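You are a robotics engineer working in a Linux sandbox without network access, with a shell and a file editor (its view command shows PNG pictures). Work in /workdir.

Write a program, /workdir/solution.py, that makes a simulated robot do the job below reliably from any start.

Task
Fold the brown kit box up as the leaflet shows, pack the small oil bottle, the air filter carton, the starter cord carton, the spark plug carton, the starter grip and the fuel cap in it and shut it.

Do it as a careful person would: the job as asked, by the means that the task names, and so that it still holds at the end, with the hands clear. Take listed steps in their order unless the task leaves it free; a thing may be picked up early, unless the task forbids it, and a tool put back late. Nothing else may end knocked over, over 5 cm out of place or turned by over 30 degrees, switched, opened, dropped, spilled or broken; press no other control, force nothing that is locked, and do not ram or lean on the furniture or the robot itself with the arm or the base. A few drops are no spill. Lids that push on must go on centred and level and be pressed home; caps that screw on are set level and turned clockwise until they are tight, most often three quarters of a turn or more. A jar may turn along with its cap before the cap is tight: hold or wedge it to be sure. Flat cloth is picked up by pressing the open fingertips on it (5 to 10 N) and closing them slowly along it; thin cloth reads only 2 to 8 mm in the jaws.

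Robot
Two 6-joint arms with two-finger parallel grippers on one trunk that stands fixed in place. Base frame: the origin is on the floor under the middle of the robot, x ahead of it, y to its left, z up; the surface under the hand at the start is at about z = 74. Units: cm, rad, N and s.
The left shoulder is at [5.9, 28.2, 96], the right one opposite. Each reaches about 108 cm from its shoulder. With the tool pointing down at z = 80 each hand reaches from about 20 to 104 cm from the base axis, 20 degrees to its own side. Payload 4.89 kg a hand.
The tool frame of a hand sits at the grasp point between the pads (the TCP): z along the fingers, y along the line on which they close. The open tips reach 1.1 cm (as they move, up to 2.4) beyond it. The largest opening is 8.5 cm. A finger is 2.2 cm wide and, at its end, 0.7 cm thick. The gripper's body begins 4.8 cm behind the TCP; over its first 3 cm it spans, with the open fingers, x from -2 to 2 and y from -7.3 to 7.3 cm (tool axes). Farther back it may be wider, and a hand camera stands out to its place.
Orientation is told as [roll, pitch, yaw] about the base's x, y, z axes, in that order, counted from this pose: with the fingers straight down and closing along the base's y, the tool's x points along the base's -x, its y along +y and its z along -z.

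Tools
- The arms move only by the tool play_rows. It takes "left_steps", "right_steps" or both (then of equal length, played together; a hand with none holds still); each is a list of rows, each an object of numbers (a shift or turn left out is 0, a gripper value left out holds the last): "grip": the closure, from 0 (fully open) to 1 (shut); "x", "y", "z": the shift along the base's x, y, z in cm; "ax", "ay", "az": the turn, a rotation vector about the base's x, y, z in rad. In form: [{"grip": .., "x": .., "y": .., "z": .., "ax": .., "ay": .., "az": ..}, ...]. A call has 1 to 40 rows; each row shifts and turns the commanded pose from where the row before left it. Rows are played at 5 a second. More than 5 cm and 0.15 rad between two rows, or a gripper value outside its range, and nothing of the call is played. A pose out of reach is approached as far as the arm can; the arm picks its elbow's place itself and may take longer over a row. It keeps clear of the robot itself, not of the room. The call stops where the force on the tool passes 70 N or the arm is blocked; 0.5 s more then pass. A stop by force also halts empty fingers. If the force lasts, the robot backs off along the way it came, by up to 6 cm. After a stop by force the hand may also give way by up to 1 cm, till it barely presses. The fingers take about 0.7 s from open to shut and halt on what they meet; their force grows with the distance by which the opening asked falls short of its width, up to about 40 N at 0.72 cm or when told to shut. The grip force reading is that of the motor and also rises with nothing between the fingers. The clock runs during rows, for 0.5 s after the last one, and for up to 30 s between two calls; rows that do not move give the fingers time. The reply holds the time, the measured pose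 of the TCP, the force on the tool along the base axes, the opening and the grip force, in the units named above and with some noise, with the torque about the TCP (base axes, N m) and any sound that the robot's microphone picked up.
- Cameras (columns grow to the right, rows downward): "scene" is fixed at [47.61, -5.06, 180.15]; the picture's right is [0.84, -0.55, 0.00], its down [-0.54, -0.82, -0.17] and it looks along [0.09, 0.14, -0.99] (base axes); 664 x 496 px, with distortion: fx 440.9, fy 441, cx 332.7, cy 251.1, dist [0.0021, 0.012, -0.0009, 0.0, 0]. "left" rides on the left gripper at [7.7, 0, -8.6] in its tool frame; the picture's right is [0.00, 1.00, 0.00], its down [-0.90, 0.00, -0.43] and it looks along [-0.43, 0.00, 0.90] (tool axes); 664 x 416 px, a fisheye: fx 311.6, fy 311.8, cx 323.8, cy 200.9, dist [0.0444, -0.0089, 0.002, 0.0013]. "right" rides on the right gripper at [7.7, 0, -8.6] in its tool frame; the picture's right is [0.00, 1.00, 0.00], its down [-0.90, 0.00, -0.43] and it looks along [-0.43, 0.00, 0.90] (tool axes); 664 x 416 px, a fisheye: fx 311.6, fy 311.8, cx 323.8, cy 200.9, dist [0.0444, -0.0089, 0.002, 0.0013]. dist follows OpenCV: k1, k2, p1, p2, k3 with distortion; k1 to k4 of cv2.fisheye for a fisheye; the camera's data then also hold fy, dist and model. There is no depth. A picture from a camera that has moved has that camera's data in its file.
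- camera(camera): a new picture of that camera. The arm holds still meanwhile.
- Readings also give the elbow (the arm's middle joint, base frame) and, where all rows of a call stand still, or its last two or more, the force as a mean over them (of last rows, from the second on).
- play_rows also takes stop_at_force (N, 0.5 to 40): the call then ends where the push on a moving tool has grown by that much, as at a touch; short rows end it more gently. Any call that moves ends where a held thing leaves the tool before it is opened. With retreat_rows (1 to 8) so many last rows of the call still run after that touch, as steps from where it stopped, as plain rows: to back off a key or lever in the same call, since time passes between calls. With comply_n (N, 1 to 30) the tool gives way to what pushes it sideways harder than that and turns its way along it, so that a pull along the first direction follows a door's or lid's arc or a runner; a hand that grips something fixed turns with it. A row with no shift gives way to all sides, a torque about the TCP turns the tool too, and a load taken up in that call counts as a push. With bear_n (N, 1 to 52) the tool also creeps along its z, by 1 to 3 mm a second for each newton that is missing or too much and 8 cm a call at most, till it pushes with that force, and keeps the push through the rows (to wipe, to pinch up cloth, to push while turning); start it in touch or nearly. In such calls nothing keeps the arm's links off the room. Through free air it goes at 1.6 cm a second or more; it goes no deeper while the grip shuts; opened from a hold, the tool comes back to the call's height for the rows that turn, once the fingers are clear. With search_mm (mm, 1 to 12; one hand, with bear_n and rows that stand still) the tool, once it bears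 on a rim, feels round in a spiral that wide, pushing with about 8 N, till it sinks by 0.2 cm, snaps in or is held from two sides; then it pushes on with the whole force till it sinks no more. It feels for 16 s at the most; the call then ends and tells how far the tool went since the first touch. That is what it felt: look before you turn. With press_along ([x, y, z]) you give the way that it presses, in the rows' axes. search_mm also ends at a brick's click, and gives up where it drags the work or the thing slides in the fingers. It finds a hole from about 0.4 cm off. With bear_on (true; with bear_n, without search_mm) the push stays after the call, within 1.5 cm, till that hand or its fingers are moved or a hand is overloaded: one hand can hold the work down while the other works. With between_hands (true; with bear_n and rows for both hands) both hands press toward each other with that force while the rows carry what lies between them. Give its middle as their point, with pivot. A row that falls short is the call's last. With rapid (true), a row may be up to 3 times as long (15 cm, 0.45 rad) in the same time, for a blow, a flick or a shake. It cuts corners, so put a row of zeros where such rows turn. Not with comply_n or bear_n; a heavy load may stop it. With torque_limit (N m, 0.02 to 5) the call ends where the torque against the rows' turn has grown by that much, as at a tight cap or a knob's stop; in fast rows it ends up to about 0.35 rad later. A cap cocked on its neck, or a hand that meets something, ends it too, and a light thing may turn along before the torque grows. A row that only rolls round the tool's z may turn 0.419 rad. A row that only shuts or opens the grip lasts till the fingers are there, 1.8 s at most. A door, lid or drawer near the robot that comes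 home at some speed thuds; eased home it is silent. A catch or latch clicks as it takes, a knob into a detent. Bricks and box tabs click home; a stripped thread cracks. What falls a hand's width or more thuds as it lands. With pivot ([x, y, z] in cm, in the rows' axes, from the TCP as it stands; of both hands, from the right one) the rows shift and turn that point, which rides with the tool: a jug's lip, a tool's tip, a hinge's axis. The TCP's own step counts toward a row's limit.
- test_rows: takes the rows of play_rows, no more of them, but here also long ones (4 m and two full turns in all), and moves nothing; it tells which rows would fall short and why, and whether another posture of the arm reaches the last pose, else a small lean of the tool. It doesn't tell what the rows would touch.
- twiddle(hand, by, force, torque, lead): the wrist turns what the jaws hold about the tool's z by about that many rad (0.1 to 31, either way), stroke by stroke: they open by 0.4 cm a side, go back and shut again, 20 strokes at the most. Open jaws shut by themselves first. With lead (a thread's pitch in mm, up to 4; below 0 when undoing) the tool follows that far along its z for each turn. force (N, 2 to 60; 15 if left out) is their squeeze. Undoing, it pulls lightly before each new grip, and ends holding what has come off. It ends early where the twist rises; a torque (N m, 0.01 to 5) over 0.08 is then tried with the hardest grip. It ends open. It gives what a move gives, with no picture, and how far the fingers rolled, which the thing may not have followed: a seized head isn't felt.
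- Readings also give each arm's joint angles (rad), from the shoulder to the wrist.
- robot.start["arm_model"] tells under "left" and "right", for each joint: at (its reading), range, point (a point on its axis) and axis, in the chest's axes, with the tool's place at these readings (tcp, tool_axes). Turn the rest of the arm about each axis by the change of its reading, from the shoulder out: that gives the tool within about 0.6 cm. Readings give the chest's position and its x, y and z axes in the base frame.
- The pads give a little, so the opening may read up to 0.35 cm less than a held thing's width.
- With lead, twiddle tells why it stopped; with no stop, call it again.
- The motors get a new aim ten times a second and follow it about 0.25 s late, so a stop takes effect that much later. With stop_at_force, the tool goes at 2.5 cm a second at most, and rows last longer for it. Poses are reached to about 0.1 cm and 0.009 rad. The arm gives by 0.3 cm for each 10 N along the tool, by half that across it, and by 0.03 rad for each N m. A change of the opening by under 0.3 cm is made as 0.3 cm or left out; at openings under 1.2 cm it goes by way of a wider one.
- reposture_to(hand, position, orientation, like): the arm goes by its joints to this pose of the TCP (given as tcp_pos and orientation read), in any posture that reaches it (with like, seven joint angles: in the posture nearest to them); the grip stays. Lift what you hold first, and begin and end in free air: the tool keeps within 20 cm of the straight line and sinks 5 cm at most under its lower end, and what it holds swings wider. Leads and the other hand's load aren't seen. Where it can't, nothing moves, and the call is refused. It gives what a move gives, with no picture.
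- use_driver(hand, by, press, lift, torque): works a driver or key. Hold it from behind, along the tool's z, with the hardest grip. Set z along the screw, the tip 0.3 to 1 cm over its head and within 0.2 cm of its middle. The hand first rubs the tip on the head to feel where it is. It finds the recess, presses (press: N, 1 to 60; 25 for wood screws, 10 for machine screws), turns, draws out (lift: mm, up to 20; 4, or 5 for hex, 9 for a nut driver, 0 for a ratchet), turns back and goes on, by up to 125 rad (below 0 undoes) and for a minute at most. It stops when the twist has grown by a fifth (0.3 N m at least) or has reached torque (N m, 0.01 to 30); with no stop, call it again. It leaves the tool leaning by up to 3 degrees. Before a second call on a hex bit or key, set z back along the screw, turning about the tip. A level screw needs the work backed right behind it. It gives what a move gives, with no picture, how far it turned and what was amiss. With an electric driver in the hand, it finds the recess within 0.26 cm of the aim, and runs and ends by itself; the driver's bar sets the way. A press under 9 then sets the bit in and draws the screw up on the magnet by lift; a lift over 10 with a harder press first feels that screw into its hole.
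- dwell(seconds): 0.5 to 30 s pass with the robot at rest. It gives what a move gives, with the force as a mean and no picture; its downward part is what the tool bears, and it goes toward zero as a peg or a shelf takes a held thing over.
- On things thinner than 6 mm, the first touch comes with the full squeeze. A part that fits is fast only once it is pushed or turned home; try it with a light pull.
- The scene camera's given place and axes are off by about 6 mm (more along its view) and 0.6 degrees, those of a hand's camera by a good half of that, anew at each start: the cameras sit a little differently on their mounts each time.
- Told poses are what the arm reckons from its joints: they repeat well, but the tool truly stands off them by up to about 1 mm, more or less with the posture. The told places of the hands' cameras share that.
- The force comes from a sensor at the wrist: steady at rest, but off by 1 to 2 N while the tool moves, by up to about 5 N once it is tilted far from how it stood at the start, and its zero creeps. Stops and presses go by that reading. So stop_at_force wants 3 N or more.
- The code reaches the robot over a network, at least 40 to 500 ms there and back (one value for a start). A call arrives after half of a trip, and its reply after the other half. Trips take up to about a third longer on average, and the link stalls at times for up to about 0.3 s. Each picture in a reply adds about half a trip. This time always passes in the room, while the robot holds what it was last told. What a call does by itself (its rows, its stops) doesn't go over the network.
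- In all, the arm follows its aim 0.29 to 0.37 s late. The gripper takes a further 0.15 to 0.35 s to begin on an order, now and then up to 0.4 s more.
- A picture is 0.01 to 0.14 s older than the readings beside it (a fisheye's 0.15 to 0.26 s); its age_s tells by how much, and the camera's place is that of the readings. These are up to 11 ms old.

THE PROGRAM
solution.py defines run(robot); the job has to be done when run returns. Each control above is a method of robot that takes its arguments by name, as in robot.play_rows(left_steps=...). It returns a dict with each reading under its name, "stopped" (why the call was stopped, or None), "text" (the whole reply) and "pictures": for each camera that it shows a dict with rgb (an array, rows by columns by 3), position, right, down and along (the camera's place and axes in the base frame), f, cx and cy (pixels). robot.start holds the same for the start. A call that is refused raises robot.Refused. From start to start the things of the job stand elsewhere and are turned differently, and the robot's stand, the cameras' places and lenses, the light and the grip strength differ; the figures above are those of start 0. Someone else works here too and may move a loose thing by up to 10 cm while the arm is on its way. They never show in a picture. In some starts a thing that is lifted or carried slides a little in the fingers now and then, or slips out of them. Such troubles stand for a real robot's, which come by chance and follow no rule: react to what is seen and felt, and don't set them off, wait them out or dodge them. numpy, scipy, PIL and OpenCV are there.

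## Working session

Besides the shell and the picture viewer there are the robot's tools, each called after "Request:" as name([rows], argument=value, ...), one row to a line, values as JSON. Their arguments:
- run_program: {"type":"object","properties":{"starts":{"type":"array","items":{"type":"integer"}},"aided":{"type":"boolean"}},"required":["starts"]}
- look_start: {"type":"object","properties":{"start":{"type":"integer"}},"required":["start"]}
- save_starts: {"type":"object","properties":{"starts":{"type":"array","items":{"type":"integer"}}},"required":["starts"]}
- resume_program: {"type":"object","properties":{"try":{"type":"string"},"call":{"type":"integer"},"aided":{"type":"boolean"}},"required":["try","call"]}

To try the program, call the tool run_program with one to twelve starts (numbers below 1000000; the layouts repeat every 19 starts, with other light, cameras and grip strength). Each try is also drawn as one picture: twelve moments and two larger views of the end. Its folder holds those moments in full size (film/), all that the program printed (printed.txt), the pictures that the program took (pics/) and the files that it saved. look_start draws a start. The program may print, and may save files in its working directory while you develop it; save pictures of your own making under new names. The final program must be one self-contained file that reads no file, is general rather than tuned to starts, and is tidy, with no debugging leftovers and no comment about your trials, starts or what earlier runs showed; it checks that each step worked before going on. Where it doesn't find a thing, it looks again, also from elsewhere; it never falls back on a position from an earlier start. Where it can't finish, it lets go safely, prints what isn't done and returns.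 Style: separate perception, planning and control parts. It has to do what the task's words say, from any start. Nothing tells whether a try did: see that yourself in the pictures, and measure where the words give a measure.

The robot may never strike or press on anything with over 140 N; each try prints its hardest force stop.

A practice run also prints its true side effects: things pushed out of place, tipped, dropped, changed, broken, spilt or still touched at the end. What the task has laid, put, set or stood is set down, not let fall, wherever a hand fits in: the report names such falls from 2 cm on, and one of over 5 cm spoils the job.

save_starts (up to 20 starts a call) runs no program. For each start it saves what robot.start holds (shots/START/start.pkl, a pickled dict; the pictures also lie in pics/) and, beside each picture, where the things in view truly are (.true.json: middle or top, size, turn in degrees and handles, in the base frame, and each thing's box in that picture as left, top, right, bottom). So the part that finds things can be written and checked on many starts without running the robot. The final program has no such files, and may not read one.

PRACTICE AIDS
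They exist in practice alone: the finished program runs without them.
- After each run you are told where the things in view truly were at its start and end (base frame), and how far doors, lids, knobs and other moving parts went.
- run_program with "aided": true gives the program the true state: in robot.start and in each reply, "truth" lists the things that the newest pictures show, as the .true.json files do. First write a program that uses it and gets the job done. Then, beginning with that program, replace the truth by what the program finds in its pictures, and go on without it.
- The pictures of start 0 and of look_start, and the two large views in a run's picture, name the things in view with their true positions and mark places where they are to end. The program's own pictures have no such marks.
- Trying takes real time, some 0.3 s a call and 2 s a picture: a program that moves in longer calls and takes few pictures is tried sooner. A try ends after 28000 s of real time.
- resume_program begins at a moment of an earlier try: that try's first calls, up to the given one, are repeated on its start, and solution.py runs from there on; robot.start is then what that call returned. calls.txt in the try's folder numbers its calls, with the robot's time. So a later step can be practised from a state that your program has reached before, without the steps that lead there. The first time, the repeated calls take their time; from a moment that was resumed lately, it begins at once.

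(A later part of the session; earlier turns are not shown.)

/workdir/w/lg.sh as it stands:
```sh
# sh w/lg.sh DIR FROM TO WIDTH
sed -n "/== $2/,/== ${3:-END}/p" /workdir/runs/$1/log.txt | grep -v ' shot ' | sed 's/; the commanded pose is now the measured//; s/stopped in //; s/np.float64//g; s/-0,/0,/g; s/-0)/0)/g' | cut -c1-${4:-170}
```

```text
truly, at the start (base frame, cm): brown kit box middle [62.2, 14.7, 74.1], turned 153.0 degrees; small oil bottle middle [58.9, -26.6, 75.0], turned -137.0 degrees; brown kit box inside top [62.2, 14.6, 74.3], turned 153.0 degrees; air filter carton middle [57.0, 41.1, 75.0], turned -179.0 degrees; starter cord carton middle [60.6, 48.9, 75.0], turned 172.0 degrees; spark plug carton middle [78.2, 40.0, 75.1], turned 133.0 degrees; starter grip middle [74.5, -9.3, 74.9], turned 175.0 degrees; fuel cap middle [70.9, -41.7, 75.0], turned -156.0 degrees; brown kit box inner wall middle [69.6, 29.5, 74.1], turned to -0.0 degrees (shut 90.0, open 0.0); brown kit box wall top middle [68.4, 26.9, 74.1], turned to -0.0 degrees (shut 90.0, open 0.0); brown kit box left lid wing middle [63.6, -9.7, 74.1], turned to 0.0 degrees (shut 90.0, open 0.0); brown kit box right front ear middle [55.3, 30.3, 74.1], turned to -0.0 degrees (shut 90.0, open 0.0); brown kit box front wall middle [67.1, 24.3, 74.1], turned to -0.0 degrees (shut 90.0, open 0.0); brown kit box lid flap middle [48.5, -12.7, 74.1], turned to 0.0 degrees (shut 90.0, open 0.0); brown kit box lid middle [52.9, -4.0, 74.1], turned to -0.0 degrees (shut 90.0, open 0.0); brown kit box left back ear middle [69.3, -0.7, 74.1], turned to 0.0 degrees (shut 90.0, open 0.0)
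truly, at the end (base frame, cm): brown kit box wall top middle [58.3, 15.2, 79.2], turned to 94.6 degrees (shut 90.0, open 0.0); brown kit box lid middle [58.6, 6.6, 79.2], turned to 92.9 degrees (shut 90.0, open 0.0); brown kit box lid flap middle [58.3, 14.3, 77.0], turned to 86.8 degrees (shut 90.0, open 0.0); brown kit box front wall middle [58.2, 15.5, 76.7], turned to 89.5 degrees (shut 90.0, open 0.0); brown kit box inner wall middle [58.3, 14.8, 76.7], turned to 84.6 degrees (shut 90.0, open 0.0); brown kit box back wall middle [58.9, -1.0, 76.7], turned to 87.6 degrees (shut 90.0, open 0.0); brown kit box left side middle [69.2, 7.7, 76.7], turned to 89.8 degrees (shut 90.0, open 0.0); brown kit box right side middle [47.9, 6.9, 76.7], turned to 89.8 degrees (shut 90.0, open 0.0); box leaflet middle [95.4, -2.3, 87.3], turned -97.0 degrees
truly, parts that move: brown kit box inner wall turns from 90 (shut) to 0 (open) degrees: -0 at the start, -0 to 109.1 on the way, 84.6 at the end; brown kit box wall top turns from 90 (shut) to 0 (open) degrees: -0 at the start, -0 to 97.6 on the way, 94.6 at the end; brown kit box left lid wing turns from 90 (shut) to 0 (open) degrees: 0 at the start, 0 to 162.9 on the way, 93.5 at the end; brown kit box right front ear turns from 90 (shut) to 0 (open) degrees: -0 at the start, -58.6 to 157.3 on the way, 89.6 at the end; brown kit box front wall turns from 90 (shut) to 0 (open) degrees: -0 at the start, -0 to 90.5 on the way, 89.5 at the end; brown kit box lid flap turns from 90 (shut) to 0 (open) degrees: 0 at the start, 0 to 122.9 on the way, 86.8 at the end; brown kit box lid turns from 90 (shut) to 0 (open) degrees: -0 at the start, -0.4 to 92.9 on the way, 92.9 at the end; brown kit box left back ear turns from 90 (shut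) to 0 (open) degrees: 0 at the start, -42.6 to 158.2 on the way, 89.5 at the end
The box is folded, packed and shut.

start 31: the program ran to its end; ended at 341 s after 114 calls; force stops 0; side effects: none; picture: runs/046_start31/film.png
truly, at the start (base frame, cm): brown kit box middle [55.9, 17.7, 74.1], turned -165.0 degrees; small oil bottle middle [58.7, -26.5, 75.0], turned 90.0 degrees; brown kit box inside top [56.0, 17.5, 74.3], turned -165.0 degrees; air filter carton middle [77.1, 50.1, 75.0], turned 8.0 degrees; starter cord carton middle [74.3, 40.7, 75.0], turned 178.0 degrees; spark plug carton middle [46.7, 41.9, 75.1], turned -114.0 degrees; starter grip middle [44.7, -20.3, 74.9], turned -130.0 degrees; fuel cap middle [72.1, -25.6, 75.0], turned 19.0 degrees; brown kit box right lid wing middle [49.6, -6.0, 74.1], turned to 0.0 degrees (shut 90.0, open 0.0); brown kit box lid flap middle [63.8, -11.9, 74.1], turned to 0.0 degrees (shut 90.0, open 0.0); brown kit box wall top middle [52.4, 30.9, 74.1], turned to -0.0 degrees (shut 90.0, open 0.0); brown kit box inner wall middle [51.7, 33.6, 74.1], turned to -0.0 degrees (shut 90.0, open 0.0); brown kit box front wall middle [53.2, 28.1, 74.1], turned to -0.0 degrees (shut 90.0, open 0.0); brown kit box lid middle [61.3, -2.5, 74.1], turned to 0.0 degrees (shut 90.0, open 0.0); brown kit box left front ear middle [65.9, 31.5, 74.1], turned to -0.0 degrees (shut 90.0, open 0.0); brown kit box right front ear middle [40.4, 24.7, 74.1], turned to -0.0 degrees (shut 90.0, open 0.0)
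truly, at the end (base frame, cm): brown kit box middle [54.7, 6.4, 74.2], turned -180.0 degrees; small oil bottle middle [60.6, -35.1, 75.0], turned 91.0 degrees; brown kit box inside top [54.7, 6.3, 74.3], turned -180.0 degrees; air filter carton middle [77.1, 50.1, 75.0], turned 8.0 degrees; starter cord carton middle [74.3, 40.7, 75.0], turned 178.0 degrees; spark plug carton middle [46.7, 41.9, 75.1], turned -114.0 degrees; starter grip middle [46.5, -34.1, 74.9], turned -130.0 degrees; fuel cap middle [72.1, -25.6, 75.0], turned 19.0 degrees; brown kit box right lid wing middle [42.7, -14.9, 74.3], turned to 4.2 degrees (shut 90.0, open 0.0); brown kit box lid middle [54.8, -14.5, 74.1], turned to 0.0 degrees (shut 90.0, open 0.0); brown kit box right back ear middle [46.9, -1.5, 76.7], turned to 88.8 degrees (shut 90.0, open 0.0); brown kit box left back ear middle [62.5, -1.3, 76.7], turned to 90.0 degrees (shut 90.0, open 0.0); brown kit box back wall middle [54.7, -4.3, 74.2], turned to -0.0 degrees (shut 90.0, open 0.0); brown kit box lid flap middle [54.9, -24.2, 74.2], turned to 0.3 degrees (shut 90.0, open 0.0); brown kit box left lid wing middle [67.0, -14.7, 74.2], turned to 0.4 degrees (shut 90.0, open 0.0); brown kit box right side middle [44.0, 6.4, 76.7], turned to 89.4 degrees (shut 90.0, open 0.0)
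truly, parts that move: brown kit box right lid wing turns from 90 (shut) to 0 (open) degrees: 0 at the start, 0 to 4.2 on the way, 4.2 at the end; brown kit box lid flap turns from 90 (shut) to 0 (open) degrees: 0 at the start, 0 to 0.3 on the way, 0.3 at the end; brown kit box wall top turns from 90 (shut) to 0 (open) degrees: -0 at the start, -0 to 97.5 on the way, 91.7 at the end; brown kit box inner wall turns from 90 (shut) to 0 (open) degrees: -0 at the start, -0 to 109.1 on the way, 87.5 at the end; brown kit box front wall turns from 90 (shut) to 0 (open) degrees: -0 at the start, -0.1 to 90.5 on the way, 89.4 at the end; brown kit box lid turns from 90 (shut) to 0 (open) degrees: 0 at the start, -0.1 to 0.1 on the way, 0 at the end; brown kit box left front ear turns from 90 (shut) to 0 (open) degrees: -0 at the start, -51.8 to 157.7 on the way, 89.6 at the end; brown kit box right front ear turns from 90 (shut) to 0 (open) degrees: -0 at the start, -53.4 to 157.7 on the way, 89.6 at the end
Stopped because a panel could not be lifted off the table. Not done: creasing the wings and the flap, raising the lid, packing, shutting the lid.

start 33: the program ran to its end; ended at 563 s after 233 calls; force stops 0; side effects: none; picture: runs/046_start33/film.png
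truly, at the start (base frame, cm): brown kit box middle [70.7, 8.8, 74.1], turned -177.0 degrees; small oil bottle middle [60.9, -34.9, 75.0], turned 138.0 degrees; brown kit box inside top [70.7, 8.6, 74.3], turned -177.0 degrees; air filter carton middle [71.6, 36.2, 75.0], turned -86.0 degrees; starter cord carton middle [66.6, 48.0, 75.0], turned -164.0 degrees; spark plug carton middle [54.9, 40.0, 75.1], turned 32.0 degrees; starter grip middle [53.9, -22.1, 74.9], turned 113.0 degrees; fuel cap middle [88.2, -27.0, 75.0], turned 113.0 degrees; brown kit box right lid wing middle [59.8, -13.1, 74.1], turned to 0.0 degrees (shut 90.0, open 0.0); brown kit box lid flap middle [72.5, -21.9, 74.1], turned to 0.0 degrees (shut 90.0, open 0.0); brown kit box lid middle [71.9, -12.1, 74.1], turned to 0.0 degrees (shut 90.0, open 0.0); brown kit box right front ear middle [56.9, 18.8, 74.1], turned to -0.0 degrees (shut 90.0, open 0.0); brown kit box right back ear middle [58.1, -2.6, 74.1], turned to 0.0 degrees (shut 90.0, open 0.0); brown kit box inner wall middle [69.8, 25.2, 74.1], turned to -0.0 degrees (shut 90.0, open 0.0); brown kit box back wall middle [71.3, -1.9, 74.1], turned to -0.0 degrees (shut 90.0, open 0.0); brown kit box wall top middle [69.9, 22.4, 74.1], turned to -0.0 degrees (shut 90.0, open 0.0)
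truly, at the end (base frame, cm): brown kit box middle [64.5, 8.7, 74.1], turned -179.0 degrees; small oil bottle middle [69.2, 5.5, 75.3], turned -176.0 degrees; brown kit box inside top [64.5, 8.5, 74.3], turned -179.0 degrees; air filter carton middle [58.6, 6.2, 75.3], turned 1.0 degrees; starter cord carton middle [70.3, 11.5, 75.3], turned 92.0 degrees; spark plug carton middle [62.7, 10.8, 75.4], turned -89.0 degrees; starter grip middle [58.3, 11.6, 75.2], turned 91.0 degrees; fuel cap middle [66.5, 11.1, 75.3], turned 85.0 degrees; brown kit box lid flap middle [64.9, -16.7, 87.5], turned to 49.4 degrees (shut 90.0, open 0.0); brown kit box wall top middle [64.3, 16.5, 79.2], turned to 94.8 degrees (shut 90.0, open 0.0); brown kit box lid middle [64.8, -10.1, 81.2], turned to -0.5 degrees (shut 90.0, open 0.0); brown kit box left lid wing middle [74.8, -9.1, 83.0], turned to 95.8 degrees (shut 90.0, open 0.0); brown kit box front wall middle [64.3, 16.9, 76.7], turned to 89.5 degrees (shut 90.0, open 0.0); brown kit box inner wall middle [64.3, 16.1, 76.7], turned to 84.4 degrees (shut 90.0, open 0.0); brown kit box right lid wing middle [54.8, -9.5, 83.0], turned to 97.7 degrees (shut 90.0, open 0.0); brown kit box right side middle [53.8, 8.5, 76.7], turned to 89.8 degrees (shut 90.0, open 0.0)
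truly, parts that move: brown kit box right lid wing turns from 90 (shut) to 0 (open) degrees: 0 at the start, 0 to 169.3 on the way, 97.7 at the end; brown kit box lid flap turns from 90 (shut) to 0 (open) degrees: 0 at the start, 0 to 56 on the way, 49.4 at the end; brown kit box lid turns from 90 (shut) to 0 (open) degrees: 0 at the start, -0.5 to 0.1 on the way, -0.5 at the end; brown kit box right front ear turns from 90 (shut) to 0 (open) degrees: -0 at the start, -36.3 to 157.8 on the way, 89.6 at the end; brown kit box right back ear turns from 90 (shut) to 0 (open) degrees: 0 at the start, -36.2 to 159.1 on the way, 88.2 at the end; brown kit box inner wall turns from 90 (shut) to 0 (open) degrees: -0 at the start, -0 to 109.4 on the way, 84.4 at the end; brown kit box back wall turns from 90 (shut) to 0 (open) degrees: -0 at the start, -0.1 to 85.8 on the way, 34 at the end; brown kit box wall top turns from 90 (shut) to 0 (open) degrees: -0 at the start, -0 to 97.8 on the way, 94.8 at the end
Stopped because the hand that should hold the box down meets nothing. Not done: shutting the lid.

start 35: the program ran to its end; ended at 602 s after 254 calls; force stops 0; side effects: none; picture: runs/046_start35/film.png
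truly, at the start (base frame, cm): brown kit box middle [74.1, -6.5, 74.1], turned 22.0 degrees; small oil bottle middle [67.9, -31.9, 75.0], turned -151.0 degrees; brown kit box inside top [74.0, -6.3, 74.3], turned 22.0 degrees; air filter carton middle [72.5, 53.1, 75.0], turned 77.0 degrees; starter cord carton middle [80.3, 41.0, 75.0], turned 154.0 degrees; spark plug carton middle [60.0, 43.5, 75.1], turned -44.0 degrees; starter grip middle [57.3, -27.4, 74.9], turned -34.0 degrees; fuel cap middle [93.4, -27.9, 75.0], turned 100.0 degrees; brown kit box lid flap middle [62.4, 21.9, 74.1], turned to 0.0 degrees (shut 90.0, open 0.0); brown kit box left front ear middle [65.9, -21.4, 74.1], turned to -0.0 degrees (shut 90.0, open 0.0); brown kit box inner wall middle [80.3, -21.7, 74.1], turned to -0.0 degrees (shut 90.0, open 0.0); brown kit box wall top middle [79.2, -19.1, 74.1], turned to -0.0 degrees (shut 90.0, open 0.0); brown kit box front wall middle [78.1, -16.4, 74.1], turned to -0.0 degrees (shut 90.0, open 0.0); brown kit box left lid wing middle [54.7, 8.6, 74.1], turned to 0.0 degrees (shut 90.0, open 0.0); brown kit box lid middle [66.1, 12.9, 74.1], turned to 0.0 degrees (shut 90.0, open 0.0); brown kit box left side middle [61.8, -11.5, 74.1], turned to 0.0 degrees (shut 90.0, open 0.0)
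truly, at the end (base frame, cm): brown kit box middle [64.4, -7.6, 74.1], turned 0.0 degrees; brown kit box wall top middle [64.5, -15.4, 79.3], turned to 90.4 degrees (shut 90.0, open 0.0); brown kit box lid middle [64.4, -7.1, 79.2], turned to 90.5 degrees (shut 90.0, open 0.0); brown kit box lid flap middle [64.5, -14.8, 77.0], turned to 88.5 degrees (shut 90.0, open 0.0); brown kit box front wall middle [64.5, -15.8, 76.7], turned to 89.5 degrees (shut 90.0, open 0.0); brown kit box inner wall middle [64.5, -15.1, 76.7], turned to 89.9 degrees (shut 90.0, open 0.0); brown kit box back wall middle [64.4, 0.6, 76.7], turned to 90.0 degrees (shut 90.0, open 0.0); brown kit box left lid wing middle [54.5, -7.4, 77.2], turned to 97.0 degrees (shut 90.0, open 0.0); brown kit box right side middle [75.1, -7.6, 76.7], turned to 89.2 degrees (shut 90.0, open 0.0); brown kit box left side middle [53.7, -7.6, 76.7], turned to 89.2 degrees (shut 90.0, open 0.0); box leaflet middle [104.9, 13.1, 87.3], turned -84.0 degrees
truly, parts that move: brown kit box lid flap turns from 90 (shut) to 0 (open) degrees: 0 at the start, 0 to 119.8 on the way, 88.5 at the end; brown kit box left front ear turns from 90 (shut) to 0 (open) degrees: -0 at the start, -50.3 to 158.6 on the way, 89.6 at the end; brown kit box inner wall turns from 90 (shut) to 0 (open) degrees: -0 at the start, -0 to 108.8 on the way, 89.9 at the end; brown kit box wall top turns from 90 (shut) to 0 (open) degrees: -0 at the start, -0 to 97.6 on the way, 90.4 at the end; brown kit box front wall turns from 90 (shut) to 0 (open) degrees: -0 at the start, -0 to 90.5 on the way, 89.5 at the end; brown kit box left lid wing turns from 90 (shut) to 0 (open) degrees: 0 at the start, 0 to 168.9 on the way, 97 at the end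; brown kit box lid turns from 90 (shut) to 0 (open) degrees: 0 at the start, -0.3 to 90.5 on the way, 90.5 at the end; brown kit box left side turns from 90 (shut) to 0 (open) degrees: 0 at the start, 0 to 152.5 on the way, 89.2 at the end
The box is folded, packed and shut.

start 37: the program ran to its end; ended at 578 s after 237 calls; force stops 0; side effects: none; picture: runs/046_start37/film.png
truly, at the start (base frame, cm): brown kit box middle [69.0, 6.2, 74.1], turned 175.0 degrees; small oil bottle middle [70.5, -35.7, 75.0], turned 114.0 degrees; brown kit box inside top [69.0, 6.0, 74.3], turned 175.0 degrees; air filter carton middle [70.9, 35.7, 75.0], turned 154.0 degrees; starter cord carton middle [59.3, 51.8, 75.0], turned -42.0 degrees; spark plug carton middle [89.4, 43.6, 75.1], turned 46.0 degrees; starter grip middle [87.1, -21.6, 74.9], turned -12.0 degrees; fuel cap middle [87.7, -34.8, 75.0], turned -120.0 degrees; brown kit box lid flap middle [66.5, -24.4, 74.1], turned to 0.0 degrees (shut 90.0, open 0.0); brown kit box lid middle [67.3, -14.7, 74.1], turned to 0.0 degrees (shut 90.0, open 0.0); brown kit box left lid wing middle [79.4, -16.0, 74.1], turned to 0.0 degrees (shut 90.0, open 0.0); brown kit box inner wall middle [70.3, 22.6, 74.1], turned to -0.0 degrees (shut 90.0, open 0.0); brown kit box right lid wing middle [55.1, -14.0, 74.1], turned to 0.0 degrees (shut 90.0, open 0.0); brown kit box wall top middle [70.1, 19.7, 74.1], turned to -0.0 degrees (shut 90.0, open 0.0); brown kit box front wall middle [69.8, 16.9, 74.1], turned to -0.0 degrees (shut 90.0, open 0.0); brown kit box back wall middle [68.1, -4.5, 74.1], turned to -0.0 degrees (shut 90.0, open 0.0)
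truly, at the end (base frame, cm): brown kit box wall top middle [65.1, 14.6, 79.3], turned to 90.2 degrees (shut 90.0, open 0.0); brown kit box lid middle [64.9, 6.2, 79.2], turned to 90.7 degrees (shut 90.0, open 0.0); brown kit box lid flap middle [65.1, 13.9, 77.0], turned to 89.3 degrees (shut 90.0, open 0.0); brown kit box front wall middle [65.1, 14.9, 76.7], turned to 89.4 degrees (shut 90.0, open 0.0); brown kit box inner wall middle [65.1, 14.2, 76.7], turned to 89.0 degrees (shut 90.0, open 0.0); brown kit box back wall middle [64.7, -1.4, 76.7], turned to 89.6 degrees (shut 90.0, open 0.0); brown kit box right lid wing middle [54.9, 6.8, 77.3], turned to 98.1 degrees (shut 90.0, open 0.0); brown kit box right side middle [54.2, 7.0, 76.7], turned to 89.2 degrees (shut 90.0, open 0.0); brown kit box left side middle [75.5, 6.5, 76.7], turned to 89.2 degrees (shut 90.0, open 0.0); box leaflet middle [98.7, 16.7, 87.3], turned -90.0 degrees
truly, parts that move: brown kit box lid flap turns from 90 (shut) to 0 (open) degrees: 0 at the start, 0 to 118.7 on the way, 89.3 at the end; brown kit box lid turns from 90 (shut) to 0 (open) degrees: 0 at the start, -0.4 to 90.7 on the way, 90.7 at the end; brown kit box left lid wing turns from 90 (shut) to 0 (open) degrees: 0 at the start, 0 to 164.9 on the way, 95.1 at the end; brown kit box inner wall turns from 90 (shut) to 0 (open) degrees: -0 at the start, -0 to 109.3 on the way, 89 at the end; brown kit box right lid wing turns from 90 (shut) to 0 (open) degrees: 0 at the start, 0 to 170.7 on the way, 98.1 at the end; brown kit box wall top turns from 90 (shut) to 0 (open) degrees: -0 at the start, -0 to 98 on the way, 90.2 at the end; brown kit box front wall turns from 90 (shut) to 0 (open) degrees: -0 at the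 start, -0.1 to 90.5 on the way, 89.4 at the end; brown kit box back wall turns from 90 (shut) to 0 (open) degrees: -0 at the start, -0.1 to 90.5 on the way, 89.6 at the end
The box is folded, packed and shut.

start 22: the program ran to its end; ended at 588 s after 225 calls; force stops 0; side effects: none; picture: runs/046_start22/film.png
truly, at the start (base frame, cm): brown kit box middle [63.8, 0.4, 74.1], turned 175.0 degrees; small oil bottle middle [67.3, -43.8, 75.0], turned -121.0 degrees; brown kit box inside top [63.8, 0.2, 74.3], turned 175.0 degrees; air filter carton middle [61.5, 29.9, 75.0], turned -140.0 degrees; starter cord carton middle [76.8, 22.8, 75.0], turned 122.0 degrees; spark plug carton middle [50.1, 30.6, 75.1], turned 68.0 degrees; starter grip middle [83.0, -34.8, 74.9], turned 67.0 degrees; fuel cap middle [51.3, -42.6, 75.0], turned -44.0 degrees; brown kit box inner wall middle [65.2, 16.8, 74.1], turned to -0.0 degrees (shut 90.0, open 0.0); brown kit box wall top middle [65.0, 14.0, 74.1], turned to -0.0 degrees (shut 90.0, open 0.0); brown kit box lid flap middle [61.1, -30.2, 74.1], turned to 0.0 degrees (shut 90.0, open 0.0); brown kit box front wall middle [64.7, 11.1, 74.1], turned to -0.0 degrees (shut 90.0, open 0.0); brown kit box lid middle [61.9, -20.4, 74.1], turned to 0.0 degrees (shut 90.0, open 0.0); brown kit box right lid wing middle [49.8, -19.7, 74.1], turned to 0.0 degrees (shut 90.0, open 0.0); brown kit box right front ear middle [51.6, 12.3, 74.1], turned to -0.0 degrees (shut 90.0, open 0.0); brown kit box left front ear middle [77.9, 9.9, 74.1], turned to -0.0 degrees (shut 90.0, open 0.0)
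truly, at the end (base frame, cm): brown kit box wall top middle [60.0, 8.6, 79.3], turned to 90.0 degrees (shut 90.0, open 0.0); brown kit box lid middle [59.8, 0.3, 79.2], turned to 90.3 degrees (shut 90.0, open 0.0); brown kit box lid flap middle [60.0, 7.9, 77.1], turned to 89.9 degrees (shut 90.0, open 0.0); brown kit box front wall middle [60.0, 8.9, 76.7], turned to 89.4 degrees (shut 90.0, open 0.0); brown kit box inner wall middle [60.0, 8.2, 76.7], turned to 89.2 degrees (shut 90.0, open 0.0); brown kit box back wall middle [59.6, -7.4, 76.7], turned to 90.0 degrees (shut 90.0, open 0.0); brown kit box right lid wing middle [49.9, 0.8, 77.3], turned to 98.6 degrees (shut 90.0, open 0.0); brown kit box left side middle [70.5, 0.5, 76.7], turned to 89.2 degrees (shut 90.0, open 0.0); brown kit box right side middle [49.1, 1.0, 76.7], turned to 89.2 degrees (shut 90.0, open 0.0); box leaflet middle [96.6, 6.5, 87.3], turned -106.0 degrees
truly, parts that move: brown kit box inner wall turns from 90 (shut) to 0 (open) degrees: -0 at the start, -0 to 109.6 on the way, 89.2 at the end; brown kit box wall top turns from 90 (shut) to 0 (open) degrees: -0 at the start, -0 to 97.6 on the way, 90 at the end; brown kit box lid flap turns from 90 (shut) to 0 (open) degrees: 0 at the start, 0 to 118.8 on the way, 89.9 at the end; brown kit box front wall turns from 90 (shut) to 0 (open) degrees: -0 at the start, -0.1 to 90.5 on the way, 89.4 at the end; brown kit box lid turns from 90 (shut) to 0 (open) degrees: 0 at the start, -0.4 to 90.3 on the way, 90.3 at the end; brown kit box right lid wing turns from 90 (shut) to 0 (open) degrees: 0 at the start, 0 to 171.4 on the way, 98.6 at the end; brown kit box right front ear turns from 90 (shut) to 0 (open) degrees: -0 at the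 start, -53.1 to 159.1 on the way, 89.6 at the end; brown kit box left front ear turns from 90 (shut) to 0 (open) degrees: -0 at the start, -49.7 to 159.5 on the way, 89.6 at the end
The box is folded, packed and shut.

start 36: the program ran to its end; ended at 392 s after 161 calls; force stops 0; side effects: none; picture: runs/046_start36/film.png
truly, at the start (base frame, cm): brown kit box middle [74.3, -5.8, 74.1], turned -164.0 degrees; small oil bottle middle [75.1, -48.9, 75.0], turned -97.0 degrees; brown kit box inside top [74.3, -6.0, 74.3], turned -164.0 degrees; air filter carton middle [87.3, 24.4, 75.0], turned 102.0 degrees; starter cord carton middle [55.8, 32.2, 75.0], turned -1.0 degrees; spark plug carton middle [96.6, 30.0, 75.1], turned 126.0 degrees; starter grip middle [54.5, -26.7, 74.9], turned 87.0 degrees; fuel cap middle [82.2, -42.7, 75.0], turned 102.0 degrees; brown kit box right lid wing middle [68.5, -29.6, 74.1], turned to 0.0 degrees (shut 90.0, open 0.0); brown kit box right back ear middle [64.6, -19.8, 74.1], turned to 0.0 degrees (shut 90.0, open 0.0); brown kit box lid middle [80.1, -25.9, 74.1], turned to 0.0 degrees (shut 90.0, open 0.0); brown kit box back wall middle [77.3, -16.1, 74.1], turned to -0.0 degrees (shut 90.0, open 0.0); brown kit box right side middle [61.6, -9.5, 74.1], turned to 0.0 degrees (shut 90.0, open 0.0); brown kit box lid flap middle [82.8, -35.3, 74.1], turned to 0.0 degrees (shut 90.0, open 0.0); brown kit box inner wall middle [69.7, 10.0, 74.1], turned to -0.0 degrees (shut 90.0, open 0.0); brown kit box wall top middle [70.5, 7.2, 74.1], turned to -0.0 degrees (shut 90.0, open 0.0)
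truly, at the end (base frame, cm): brown kit box middle [64.3, -0.4, 74.1], turned -180.0 degrees; small oil bottle middle [75.1, -48.9, 75.0], turned -97.0 degrees; brown kit box inside top [64.3, -0.5, 74.3], turned -180.0 degrees; air filter carton middle [87.3, 24.4, 75.0], turned 102.0 degrees; starter cord carton middle [55.8, 32.2, 75.0], turned -1.0 degrees; spark plug carton middle [94.1, 29.6, 75.1], turned 111.0 degrees; starter grip middle [56.6, -41.8, 74.9], turned 87.0 degrees; fuel cap middle [82.2, -42.7, 75.0], turned 102.0 degrees; brown kit box inner wall middle [64.3, 9.1, 80.0], turned to 70.6 degrees (shut 90.0, open 0.0); brown kit box wall top middle [64.3, 11.2, 78.4], turned to 28.8 degrees (shut 90.0, open 0.0); brown kit box left back ear middle [72.3, -8.3, 76.9], turned to 87.5 degrees (shut 90.0, open 0.0); brown kit box right back ear middle [56.4, -8.4, 76.8], turned to 86.3 degrees (shut 90.0, open 0.0); brown kit box right side middle [53.6, -0.4, 76.7], turned to 87.7 degrees (shut 90.0, open 0.0); brown kit box left side middle [75.1, -0.3, 76.7], turned to 86.3 degrees (shut 90.0, open 0.0); brown kit box front wall middle [64.3, 9.4, 76.1], turned to 49.6 degrees (shut 90.0, open 0.0); brown kit box back wall middle [64.4, -11.1, 74.1], turned to 0.0 degrees (shut 90.0, open 0.0)
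truly, parts that move: brown kit box right lid wing turns from 90 (shut) to 0 (open) degrees: 0 at the start, 0 to 0.5 on the way, 0.5 at the end; brown kit box right back ear turns from 90 (shut) to 0 (open) degrees: 0 at the start, -55.7 to 155.8 on the way, 86.3 at the end; brown kit box lid turns from 90 (shut) to 0 (open) degrees: 0 at the start, -0.1 to 0 on the way, -0.1 at the end; brown kit box back wall turns from 90 (shut) to 0 (open) degrees: -0 at the start, -0.1 to 0.2 on the way, 0 at the end; brown kit box right side turns from 90 (shut) to 0 (open) degrees: 0 at the start, 0 to 154.1 on the way, 87.7 at the end; brown kit box lid flap turns from 90 (shut) to 0 (open) degrees: 0 at the start, 0 to 0.8 on the way, 0.8 at the end; brown kit box inner wall turns from 90 (shut) to 0 (open) degrees: -0 at the start, -0 to 126.5 on the way, 70.6 at the end; brown kit box wall top turns from 90 (shut) to 0 (open) degrees: -0 at the start, -0.2 to 58 on the way, 28.8 at the end
Stopped because the front wall does not lock. Not done: folding the front wall, creasing the wings and the flap, raising the lid, packing, shutting the lid.

start 47: the program ran to its end; ended at 656 s after 256 calls; force stops 0; side effects: none; picture: runs/046_start47/film.png
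truly, at the start (base frame, cm): brown kit box middle [75.9, 3.4, 74.1], turned -169.0 degrees; small oil bottle middle [102.8, -32.1, 75.0], turned -74.0 degrees; brown kit box inside top [75.9, 3.2, 74.3], turned -169.0 degrees; air filter carton middle [67.9, 34.6, 75.0], turned -171.0 degrees; starter cord carton middle [94.5, 47.8, 75.0], turned 85.0 degrees; spark plug carton middle [79.7, 36.7, 75.1], turned 48.0 degrees; starter grip middle [63.6, -37.9, 74.9], turned 40.0 degrees; fuel cap middle [60.2, -19.4, 75.0], turned 80.0 degrees; brown kit box inner wall middle [72.9, 19.5, 74.1], turned to -0.0 degrees (shut 90.0, open 0.0); brown kit box wall top middle [73.4, 16.8, 74.1], turned to -0.0 degrees (shut 90.0, open 0.0); brown kit box lid flap middle [81.5, -26.8, 74.1], turned to 0.0 degrees (shut 90.0, open 0.0); brown kit box right lid wing middle [67.8, -19.7, 74.1], turned to 0.0 degrees (shut 90.0, open 0.0); brown kit box front wall middle [73.9, 13.9, 74.1], turned to -0.0 degrees (shut 90.0, open 0.0); brown kit box right front ear middle [60.9, 11.5, 74.1], turned to -0.0 degrees (shut 90.0, open 0.0); brown kit box lid middle [79.7, -17.2, 74.1], turned to 0.0 degrees (shut 90.0, open 0.0); brown kit box left front ear middle [86.9, 16.4, 74.1], turned to -0.0 degrees (shut 90.0, open 0.0)
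truly, at the end (base frame, cm): brown kit box wall top middle [69.5, 11.8, 79.2], turned to 91.3 degrees (shut 90.0, open 0.0); brown kit box lid middle [69.8, 3.2, 79.3], turned to 92.4 degrees (shut 90.0, open 0.0); brown kit box lid flap middle [69.5, 10.9, 77.1], turned to 87.2 degrees (shut 90.0, open 0.0); brown kit box front wall middle [69.4, 12.1, 76.7], turned to 89.4 degrees (shut 90.0, open 0.0); brown kit box inner wall middle [69.5, 11.4, 76.7], turned to 87.9 degrees (shut 90.0, open 0.0); brown kit box back wall middle [70.2, -4.4, 76.7], turned to 87.5 degrees (shut 90.0, open 0.0); brown kit box right side middle [59.1, 3.4, 76.7], turned to 89.3 degrees (shut 90.0, open 0.0); brown kit box left side middle [80.5, 4.4, 76.7], turned to 89.3 degrees (shut 90.0, open 0.0); box leaflet middle [106.2, 19.4, 87.3], turned -70.0 degrees
truly, parts that move: brown kit box inner wall turns from 90 (shut) to 0 (open) degrees: -0 at the start, -0 to 109.2 on the way, 87.9 at the end; brown kit box wall top turns from 90 (shut) to 0 (open) degrees: -0 at the start, -0.1 to 97.6 on the way, 91.3 at the end; brown kit box lid flap turns from 90 (shut) to 0 (open) degrees: 0 at the start, 0 to 121.7 on the way, 87.2 at the end; brown kit box right lid wing turns from 90 (shut) to 0 (open) degrees: 0 at the start, 0 to 170.6 on the way, 98.3 at the end; brown kit box front wall turns from 90 (shut) to 0 (open) degrees: -0 at the start, -0.1 to 90.5 on the way, 89.4 at the end; brown kit box right front ear turns from 90 (shut) to 0 (open) degrees: -0 at the start, -41 to 158.3 on the way, 89.6 at the end; brown kit box lid turns from 90 (shut) to 0 (open) degrees: 0 at the start, -0.4 to 92.4 on the way, 92.4 at the end; brown kit box left front ear turns from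 90 (shut) to 0 (open) degrees: -0 at the start, -47.3 to 157.6 on the way, 89.6 at the end
The box is folded, packed and shut.

start 21: the program ran to its end; ended at 632 s after 255 calls; force stops 0; side effects: none; picture: runs/046_start21/film.png
truly, at the start (base frame, cm): brown kit box middle [66.2, 12.3, 74.1], turned 145.0 degrees; small oil bottle middle [70.7, -21.9, 75.0], turned 117.0 degrees; brown kit box inside top [66.1, 12.1, 74.3], turned 145.0 degrees; air filter carton middle [79.7, 44.1, 75.0], turned -143.0 degrees; starter cord carton middle [58.0, 36.5, 75.0], turned -25.0 degrees; spark plug carton middle [50.0, 48.6, 75.1], turned -77.0 degrees; starter grip middle [91.0, -29.2, 74.9], turned -140.0 degrees; fuel cap middle [76.5, -33.9, 75.0], turned 28.0 degrees; brown kit box lid flap middle [48.8, -13.0, 74.1], turned to 0.0 degrees (shut 90.0, open 0.0); brown kit box lid middle [54.3, -5.0, 74.1], turned to 0.0 degrees (shut 90.0, open 0.0); brown kit box left lid wing middle [64.1, -12.1, 74.1], turned to 0.0 degrees (shut 90.0, open 0.0); brown kit box right lid wing middle [44.1, 1.7, 74.1], turned to 0.0 degrees (shut 90.0, open 0.0); brown kit box back wall middle [60.1, 3.4, 74.1], turned to -0.0 degrees (shut 90.0, open 0.0); brown kit box left back ear middle [71.0, -4.0, 74.1], turned to 0.0 degrees (shut 90.0, open 0.0); brown kit box right front ear middle [61.4, 28.6, 74.1], turned to -0.0 degrees (shut 90.0, open 0.0); brown kit box right side middle [55.3, 19.8, 74.1], turned to 0.0 degrees (shut 90.0, open 0.0)
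truly, at the end (base frame, cm): brown kit box wall top middle [59.3, 16.0, 79.2], turned to 94.7 degrees (shut 90.0, open 0.0); brown kit box lid middle [59.4, 7.4, 79.0], turned to 94.0 degrees (shut 90.0, open 0.0); brown kit box front wall middle [59.3, 16.3, 76.7], turned to 89.5 degrees (shut 90.0, open 0.0); brown kit box inner wall middle [59.3, 15.6, 76.7], turned to 84.5 degrees (shut 90.0, open 0.0); brown kit box lid flap middle [59.3, 15.1, 76.7], turned to 85.8 degrees (shut 90.0, open 0.0); brown kit box back wall middle [59.5, -0.1, 76.7], turned to 87.6 degrees (shut 90.0, open 0.0); brown kit box right lid wing middle [49.5, 7.6, 77.1], turned to 98.8 degrees (shut 90.0, open 0.0); brown kit box left side middle [70.1, 8.3, 76.7], turned to 89.8 degrees (shut 90.0, open 0.0); brown kit box right side middle [48.7, 8.0, 76.7], turned to 89.8 degrees (shut 90.0, open 0.0)
truly, parts that move: brown kit box lid flap turns from 90 (shut) to 0 (open) degrees: 0 at the start, 0 to 122.5 on the way, 85.8 at the end; brown kit box lid turns from 90 (shut) to 0 (open) degrees: 0 at the start, -0.4 to 94 on the way, 94 at the end; brown kit box left lid wing turns from 90 (shut) to 0 (open) degrees: 0 at the start, 0 to 167.9 on the way, 97.1 at the end; brown kit box right lid wing turns from 90 (shut) to 0 (open) degrees: 0 at the start, 0 to 171.9 on the way, 98.8 at the end; brown kit box back wall turns from 90 (shut) to 0 (open) degrees: -0 at the start, -0.1 to 90.5 on the way, 87.6 at the end; brown kit box left back ear turns from 90 (shut) to 0 (open) degrees: 0 at the start, -59.3 to 157.8 on the way, 89.5 at the end; brown kit box right front ear turns from 90 (shut) to 0 (open) degrees: -0 at the start, -56.6 to 157.9 on the way, 89.6 at the end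; brown kit box right side turns from 90 (shut) to 0 (open) degrees: 0 at the start, 0 to 154.3 on the way, 89.8 at the end
The box is folded, packed and shut.
```

```bash
cd /workdir; sh w/lg.sh 046_start31 crease_lid END 150 | head -34; echo; sh w/lg.sh 046_start33 shut_lid END 150 | head -4; tail -12 runs/046_start33/log.txt | grep sharpen; grep sharpen runs/046_start33/log.txt | tail -2; echo; sh w/lg.sh 046_start36 fold_front END 170 | head -40
```

```text
== crease_lid call 94 t 283 err(0.1,-0.1,0.2) rlw=1 wt=92 iw=88 fw=89 lfe=90 rfe=90 ls=90 lbe=90 rs=90 rbe=89
#95  288s L(-0.0,-9.0,28.0) F(0,0,-1) g8.5/0 R(-0.0,19.4,27.9) F(1,0,0) g8.5/0 box=(54.6, 6.4, 74.1, -180.0, 0)
>> sharpen True err(-0.1,0.0,0.1) [0.9, 1.0]
#98  291s R(-0.0,31.0,23.9) F(0,0,1) g8.5/0 
#99  296s L(0.0,18.3,2.3) F(6,-4,30) g0.0/16 
#100  298s R(0.0,29.3,11.6) F(1,-1,1) g8.5/0 
#101  301s R(11.3,23.5,1.7) F(13,-1,2) g7.2/7 box=(54.6, 6.4, 74.2, -180.0, 0)
#102  304s R(11.3,23.5,1.7) F(15,-1,0) g7.3/8 
#103  308s R(9.2,23.5,4.9) F(1,0,0) g7.0/0 rlw=3 ls=89 box=(54.7, 6.4, 74.2, -180.0, 0)
#104  310s R(12.5,23.6,3.8) F(0,0,1) g7.0/0 
#105  312s R(11.3,23.6,1.7) F(13,-1,0) g7.2/6 
#106  315s R(11.3,23.6,1.7) F(16,0,1) g7.3/7 
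#107  318s R(9.1,23.6,4.9) F(1,0,0) g7.0/0 rlw=4
#108  320s R(12.5,23.5,3.8) F(0,0,0) g7.0/0 
#109  323s R(11.3,23.4,1.7) F(13,-1,0) g7.2/6 
#110  325s R(11.3,23.4,1.7) F(15,0,0) g7.3/8 
#111  329s R(9.1,23.5,4.8) F(1,0,0) g7.0/0 
#112  330s R(12.5,23.4,3.8) F(0,1,0) g7.0/0 
== FAIL crease_lid Trouble('a panel could not be lifted off the table') rlw=4 wt=92 iw=88 fw=89 lfe=90 rfe=90 box=(54.7, 6.4, 74.2, -180.0, 0) ls=89 l
#113  336s L(-0.0,18.2,24.0) F(0,-1,-2) g1.0/0 rs=89
#114  341s R(12.5,23.5,24.0) F(1,0,0) g8.0/0 
== END t 341 rlw=4 wt=92 iw=88 fw=89 lfe=90 rfe=90 box=(54.7, 6.4, 74.2, -180.0, 0) ls=89 lbe=90 rs=89 rbe=89

== shut_lid call 230 t 551 err(0.1,0.0,0.3) rlw=98 lf=49 rfe=90 rbe=88 iw=84 bw=34 wt=95 fw=90 lfe=90 rs=90 llw=96 ls=90 lbe=88
#231  556s L(-0.0,-9.6,7.0) F(2,0,5) g0.0/28 
== FAIL shut_lid Trouble('the hand that should hold the box down meets nothing') rlw=98 lf=49 rfe=90 rbe=88 iw=84 bw=34 wt=95 box=(64.5, 8.6, 74.1, -1
#232  561s L(0.1,-9.6,24.0) F(0,0,-3) g1.0/0 box=(64.5, 8.7, 74.1, -179.0, 0)
>> sharpen True err(-0.1,-0.2,0.2) [1.0]
>> sharpen True err(0.1,0.0,0.3) [1.0]

== fold_front call 83 t 205 err(-0.2,0.0,0.3) rbe=86 rs=88 lf=1 lfe=88 rfe=88 ls=86 lbe=88
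#84  209s L(-0.0,-15.4,1.9) F(0,-5,3) g7.1/3 
#85  211s L(-0.1,-15.3,1.8) F(1,-14,2) g7.3/8 
#86  216s L(-0.0,-9.9,7.0) F(-1,-2,2) g7.1/2 iw=71 wt=26 box=(64.3, -0.3, 74.1, -180.0, 0)
#87  219s L(0.0,-16.1,4.5) F(1,0,0) g7.0/0 iw=34 wt=10 fw=1
#88  225s L(-0.0,-16.3,3.5) F(3,-4,-2) g0.3/19 iw=33 wt=11 fw=5
#89  234s L(0.1,-12.3,10.2) F(2,0,-1) g4.5/0 iw=18 wt=8 fw=46
#90  235s L(0.0,-13.0,13.8) F(1,0,-1) g4.5/0 
#91  242s L(-0.0,-6.6,3.0) F(1,3,0) g3.5/1 iw=121 fw=89 wt=22 lfe=90 rfe=90
#92  244s L(-0.0,-7.5,2.8) F(1,-3,0) g1.6/23 iw=126 fw=91 wt=43
#93  246s L(-0.0,-7.9,2.8) F(1,2,-1) g0.9/24 fw=90 iw=121 wt=58
#94  250s L(-0.0,-7.9,12.0) F(0,0,0) g3.0/0 iw=71 wt=29 fw=52
#95  251s L(-0.0,-7.7,7.9) F(2,1,6) g0.0/19 iw=90 wt=34 fw=43 lfe=91
#96  253s L(-0.0,-7.7,7.8) F(5,-1,19) g0.0/18 lfe=92 rfe=91
#97  256s L(-0.0,-7.7,7.8) F(8,-1,33) g0.0/14 lfe=97 rfe=95
#98  260s L(0.1,-9.1,27.0) F(0,0,0) g8.5/0 fw=44 lfe=88 iw=71
>> front 0 0.0 0.45
#100  269s L(-0.2,-6.7,4.1) F(-1,6,7) g4.9/4 iw=81 fw=68 wt=37 lfe=120 rfe=88
#101  270s L(-0.3,-6.8,3.4) F(2,-2,4) g5.7/2 !! row 5 (left hand): the held thing left the tool o fw=64 wt=38 lfe=98
#102  271s L(-0.1,-6.6,3.3) F(-5,0,9) g6.0/3 R(-0.2,3.5,2.9) F(0,2,33) g0.0/15 lfe=97 rfe=87
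#103  273s L(-0.1,-7.2,3.3) F(-3,0,8) g5.6/2 iw=82 fw=59 lfe=90
#104  275s L(-0.1,-5.9,3.0) F(-1,-3,8) g7.0/3 iw=83 fw=63 lfe=95 rfe=92
#105  276s L(-0.1,-5.3,3.0) F(0,-5,16) g7.3/5 iw=82 fw=68 lfe=98 rfe=96
#106  278s L(-0.1,-5.1,3.0) F(1,-7,19) g7.3/6 iw=80 fw=70 wt=39 lfe=100 rfe=98
#107  279s L(-0.1,-5.1,3.0) F(1,-7,19) g7.3/6 wt=40
#108  281s L(-0.1,-5.1,3.0) F(1,-7,18) g7.3/6 
#109  282s L(-0.1,-5.1,3.0) F(0,-6,19) g7.3/5 
#110  284s L(-0.1,-5.1,3.0) F(1,-7,19) g7.3/6 
#111  285s L(-0.1,-5.1,3.0) F(0,-6,19) g7.3/6 
#112  287s L(-0.1,-5.1,3.0) F(1,-6,18) g7.3/5 box=(64.4, -0.3, 74.1, -180.0, 0)
#113  288s L(-0.1,-5.1,3.0) F(0,-6,19) g7.3/6 
#114  290s L(-0.1,-5.1,3.0) F(1,-6,18) g7.3/6 
#115  291s L(-0.1,-5.1,3.0) F(1,-6,19) g7.3/6 
#116  293s L(-0.1,-5.1,3.0) F(0,-6,18) g7.3/6 iw=79
#117  294s L(-0.1,-5.1,3.0) F(0,-6,18) g7.3/6 
#118  296s L(-0.1,-5.1,3.0) F(0,-6,18) g7.3/6 
#119  297s L(-0.1,-5.1,3.0) F(0,-6,18) g7.3/5 
#120  298s L(-0.1,-5.1,3.0) F(0,-6,18) g7.3/5 wt=41
#121  300s L(-0.1,-5.1,3.0) F(0,-6,18) g7.3/6 
#122  302s L(-0.1,-5.1,3.0) F(0,-6,18) g7.3/5 fw=69
```

```bash
cd /workdir && for d in runs/04[56]_*; do echo -n "$(basename $d | sed 's/start//') "; sed -n '/== fold_front/,/>> front/p' $d/log.txt | grep -v shot | sed 's/!!.*tool *o\?//' | awk '{o=""; for(i=1;i<=NF;i++) if($i ~ /^(iw|wt|fw)=/) o=o" "$i; if($0 ~ /click/) o=o" CL"; if(o!="") printf "%s |", o} END{print ""}' | sed 's/=//g' | cut -c1-210; done; echo; for d in runs/04[56]_*; do echo -n "$(basename $d | sed 's/start//') "; grep -E "g7\.[1-4]/[5-9]|g7\.[1-4]/1[0-9]" $d/log.txt | awk '{print $4}' | sed 's/F(//; s/)//' | awk -F, '{printf "%d ", $3} END{printf "n=%d ", NR}'; grep -o 'slide.*' $d/log.txt | awk '{printf "%.2f ", $3} END{print ""}'; done
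```

```text
045_0  iw17 wt73 | iw6 wt35 fw1 | iw8 wt38 | iw3 wt27 fw44 | iw52 wt98 fw90 | iw54 | iw109 wt71 | wt77 iw102 | wt81 iw98 CL | wt82 iw97 | wt89 iw90 | fw89 |
045_1  iw16 wt75 | iw4 wt36 fw1 | iw7 wt40 fw0 | iw1 wt30 fw43 | iw54 fw90 wt98 | iw101 fw89 wt72 | iw109 fw90 wt71 | wt77 iw102 | wt81 iw98 CL | wt82 iw97 | wt89 iw90 | fw89 |
045_11  iw18 wt72 | iw7 wt34 fw1 | iw8 wt38 | iw4 wt27 fw44 | iw53 fw90 wt98 | iw109 wt71 | wt78 iw102 | wt81 iw98 CL | wt84 iw95 | wt89 iw90 | fw89 |
045_13  iw15 wt76 | iw4 wt36 fw1 | iw5 wt41 fw2 | iw1 wt28 fw45 | iw52 wt97 fw90 | iw51 | iw91 fw89 wt78 | iw109 fw90 wt71 | wt78 iw101 | wt80 iw99 CL | wt85 iw94 | wt90 iw89 | fw89 |
045_15  iw16 wt72 | iw4 wt34 | iw7 wt39 fw2 | iw1 wt27 fw45 | iw50 fw90 wt98 | iw99 fw89 wt73 | iw109 fw90 wt71 | wt77 iw102 | wt81 iw98 CL | wt85 iw94 | wt91 iw88 | fw89 |
045_17  iw17 wt74 | iw5 wt35 | iw7 wt40 fw1 | iw2 wt27 fw44 | iw52 wt98 fw90 | iw110 wt70 | wt77 iw102 | wt81 iw98 CL | wt84 iw95 | wt90 iw89 | fw89 |
045_2  iw16 wt75 | iw4 wt36 fw1 | iw7 wt40 fw0 | iw1 wt28 fw44 | iw53 fw90 wt98 | iw95 fw89 wt75 | iw109 fw90 wt71 | wt77 iw102 | wt80 iw99 CL | wt83 iw96 | wt90 iw89 | fw89 |
045_4  iw18 wt73 | iw6 wt34 fw1 | iw8 wt39 | iw3 wt27 fw44 | iw53 wt98 fw90 | iw55 | iw109 wt71 | wt78 iw101 | wt81 iw98 CL | wt84 iw95 | wt90 iw89 | fw89 |
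045_5  iw17 wt73 | iw5 wt35 fw1 | iw7 wt39 fw2 | iw3 wt26 fw45 | iw53 wt97 fw90 | iw110 wt70 | wt78 iw101 | wt82 iw97 CL | wt85 iw94 | wt90 iw89 | wt91 fw89 |
045_6  iw15 wt74 | iw4 wt36 fw1 | iw6 wt40 fw2 | iw2 wt28 fw44 | iw53 fw90 wt98 | iw99 fw89 wt73 | iw109 fw90 wt71 | wt77 iw102 | wt81 iw98 CL | wt84 iw96 | wt89 iw90 | fw89 |
045_7  wt1 | iw15 wt76 | iw4 wt36 fw1 | iw6 wt40 | iw1 wt28 fw45 | iw54 fw90 wt97 | iw98 fw89 wt73 | iw109 fw90 wt71 | wt77 iw102 | wt81 iw98 CL | wt86 iw93 | wt93 iw86 |
045_9  iw16 wt74 | iw5 wt36 fw1 | iw8 wt39 | iw2 wt28 fw44 | iw53 fw90 wt98 | iw109 wt71 | wt77 iw102 | wt81 iw98 CL | wt83 iw96 | wt90 iw90 | fw89 |
046_21  iw18 wt72 | iw6 wt34 fw1 | iw9 wt38 | iw3 wt27 fw44 | iw53 fw90 wt98 | wt97 | iw109 wt71 | wt78 iw101 | wt81 iw98 CL | wt86 iw93 | wt91 iw88 | fw89 |
046_22  iw17 wt74 | iw5 wt36 fw1 | iw7 wt39 fw2 | iw2 wt26 fw46 | iw50 fw90 wt98 | iw101 wt72 | iw110 wt71 | wt77 iw102 | wt81 iw98 CL | wt85 iw94 | wt90 iw89 | fw89 |
046_26  wt1 | iw15 wt75 | iw4 wt36 fw1 | iw7 wt40 | iw1 wt28 fw44 | iw56 fw90 wt98 | iw54 wt97 | iw109 wt71 | wt78 iw101 | wt81 iw98 CL | wt84 iw95 | wt90 iw89 | fw89 |
046_27  iw16 wt75 | iw4 wt36 fw1 | iw7 wt40 fw0 | iw2 wt29 fw44 | iw54 wt97 fw90 | iw55 wt98 | iw110 wt70 | wt78 iw101 | wt82 iw98 CL | wt84 iw95 | wt90 iw90 | fw89 |
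046_28  iw15 wt75 | iw4 wt36 | iw6 wt40 fw2 | iw1 wt28 fw44 | iw52 fw90 wt98 | iw109 wt71 | wt77 iw102 | wt80 iw99 CL | wt84 iw96 | wt90 iw90 | iw89 fw89 |
046_29  iw14 fw8 wt69 | iw4 wt32 fw1 | iw9 wt38 | iw2 wt27 fw44 | iw53 fw90 wt98 | iw99 fw89 wt73 | iw109 fw90 wt71 | wt77 iw102 | wt82 iw98 CL | wt83 iw96 | wt89 iw90 | fw89 |
046_31  iw16 wt75 | iw4 wt37 fw1 | iw7 wt40 | iw1 wt29 fw44 | iw54 fw90 wt98 | iw55 wt97 | iw109 wt71 | wt78 iw101 | wt82 iw97 CL | wt86 iw93 | wt92 iw88 | fw89 |
046_33  iw15 wt74 | iw4 wt36 fw1 | iw6 wt40 fw2 | iw2 wt28 fw44 | iw52 fw90 wt98 | iw109 wt71 | wt77 iw102 | wt80 iw99 | wt83 iw96 CL | wt89 iw90 | fw89 |
046_35  iw14 fw8 wt68 | iw5 wt32 fw1 | iw9 wt38 | iw3 wt27 fw44 | iw53 fw90 wt98 | iw109 wt71 | wt77 iw102 | wt81 iw98 CL | wt82 | wt89 iw90 | fw89 |
046_36  iw71 wt26 | iw34 wt10 fw1 | iw33 wt11 fw5 | iw18 wt8 fw46 | iw121 fw89 wt22 | iw126 fw91 wt43 | fw90 iw121 wt58 | iw71 wt29 fw52 | iw90 wt34 fw43 | fw44 iw71 |
046_37  iw16 wt74 | iw5 wt35 | iw6 wt40 fw2 | iw2 wt27 fw45 | iw55 wt98 fw90 | iw51 wt97 | iw109 wt71 | wt77 iw102 | wt81 iw98 CL | wt84 iw95 | wt90 iw89 | fw89 |
046_47  iw16 wt74 | iw5 wt35 fw1 | iw8 wt39 fw0 | iw2 wt28 fw44 | iw54 fw90 wt98 | iw109 wt71 | wt77 iw102 | wt81 iw98 CL | wt87 iw92 | wt88 fw89 |

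045_0 2 6 -1 -1 4 0 0 6 -1 0 4 0 8 n=13 0.48 0.34 
045_1 0 7 0 4 1 0 7 0 0 6 2 0 9 n=13 
045_11 2 0 10 0 0 4 1 1 8 0 0 5 0 0 8 n=15 0.70 
045_13 0 6 0 0 5 1 0 7 0 0 5 n=11 
045_15 1 6 0 0 4 1 0 7 0 0 5 0 8 n=13 
045_17 2 7 0 2 2 7 0 0 4 1 8 n=11 
045_2 0 7 0 4 0 8 0 7 0 0 5 1 8 n=13 0.92 
045_4 0 7 0 6 0 10 3 2 2 1 4 0 0 5 0 8 n=16 
045_5 1 0 9 0 0 5 0 0 3 7 -1 0 5 0 9 n=15 0.48 
045_6 0 7 0 5 0 2 8 0 1 4 1 8 n=12 
045_7 0 7 0 6 0 1 7 0 1 5 1 9 n=12 
045_9 3 1 7 0 0 5 0 2 7 0 0 4 0 7 n=14 
046_21 1 8 1 5 2 8 0 0 6 1 1 4 3 8 n=14 0.93 
046_22 1 7 0 0 4 1 0 7 0 0 4 0 7 n=13 
046_26 0 6 -1 -1 5 1 1 6 -1 -1 5 0 8 n=13 
046_27 0 7 -1 -1 4 0 1 7 -1 0 4 0 8 n=13 
046_28 1 2 1 27 0 1 5 0 3 7 1 1 5 2 8 n=15 
046_29 1 7 -1 0 0 7 0 4 0 7 n=10 
046_31 0 6 0 1 5 1 2 0 0 1 0 0 n=12 
046_33 1 6 0 0 4 0 -1 3 8 0 0 4 1 9 n=14 
046_35 0 5 -1 0 4 1 0 6 -1 0 3 0 8 n=13 0.68 
046_36 2 6 0 3 2 16 19 19 18 19 19 19 18 19 18 19 18 18 18 18 18 18 18 18 10 19 21 21 21 21 21 21 20 20 20 20 20 20 20 20 20 20 20 20 n=44 0.71 
046_37 2 8 0 0 4 1 0 6 0 0 4 0 8 n=13 
046_47 0 7 -1 -1 3 2 3 7 -1 0 4 -1 7 n=13 
```

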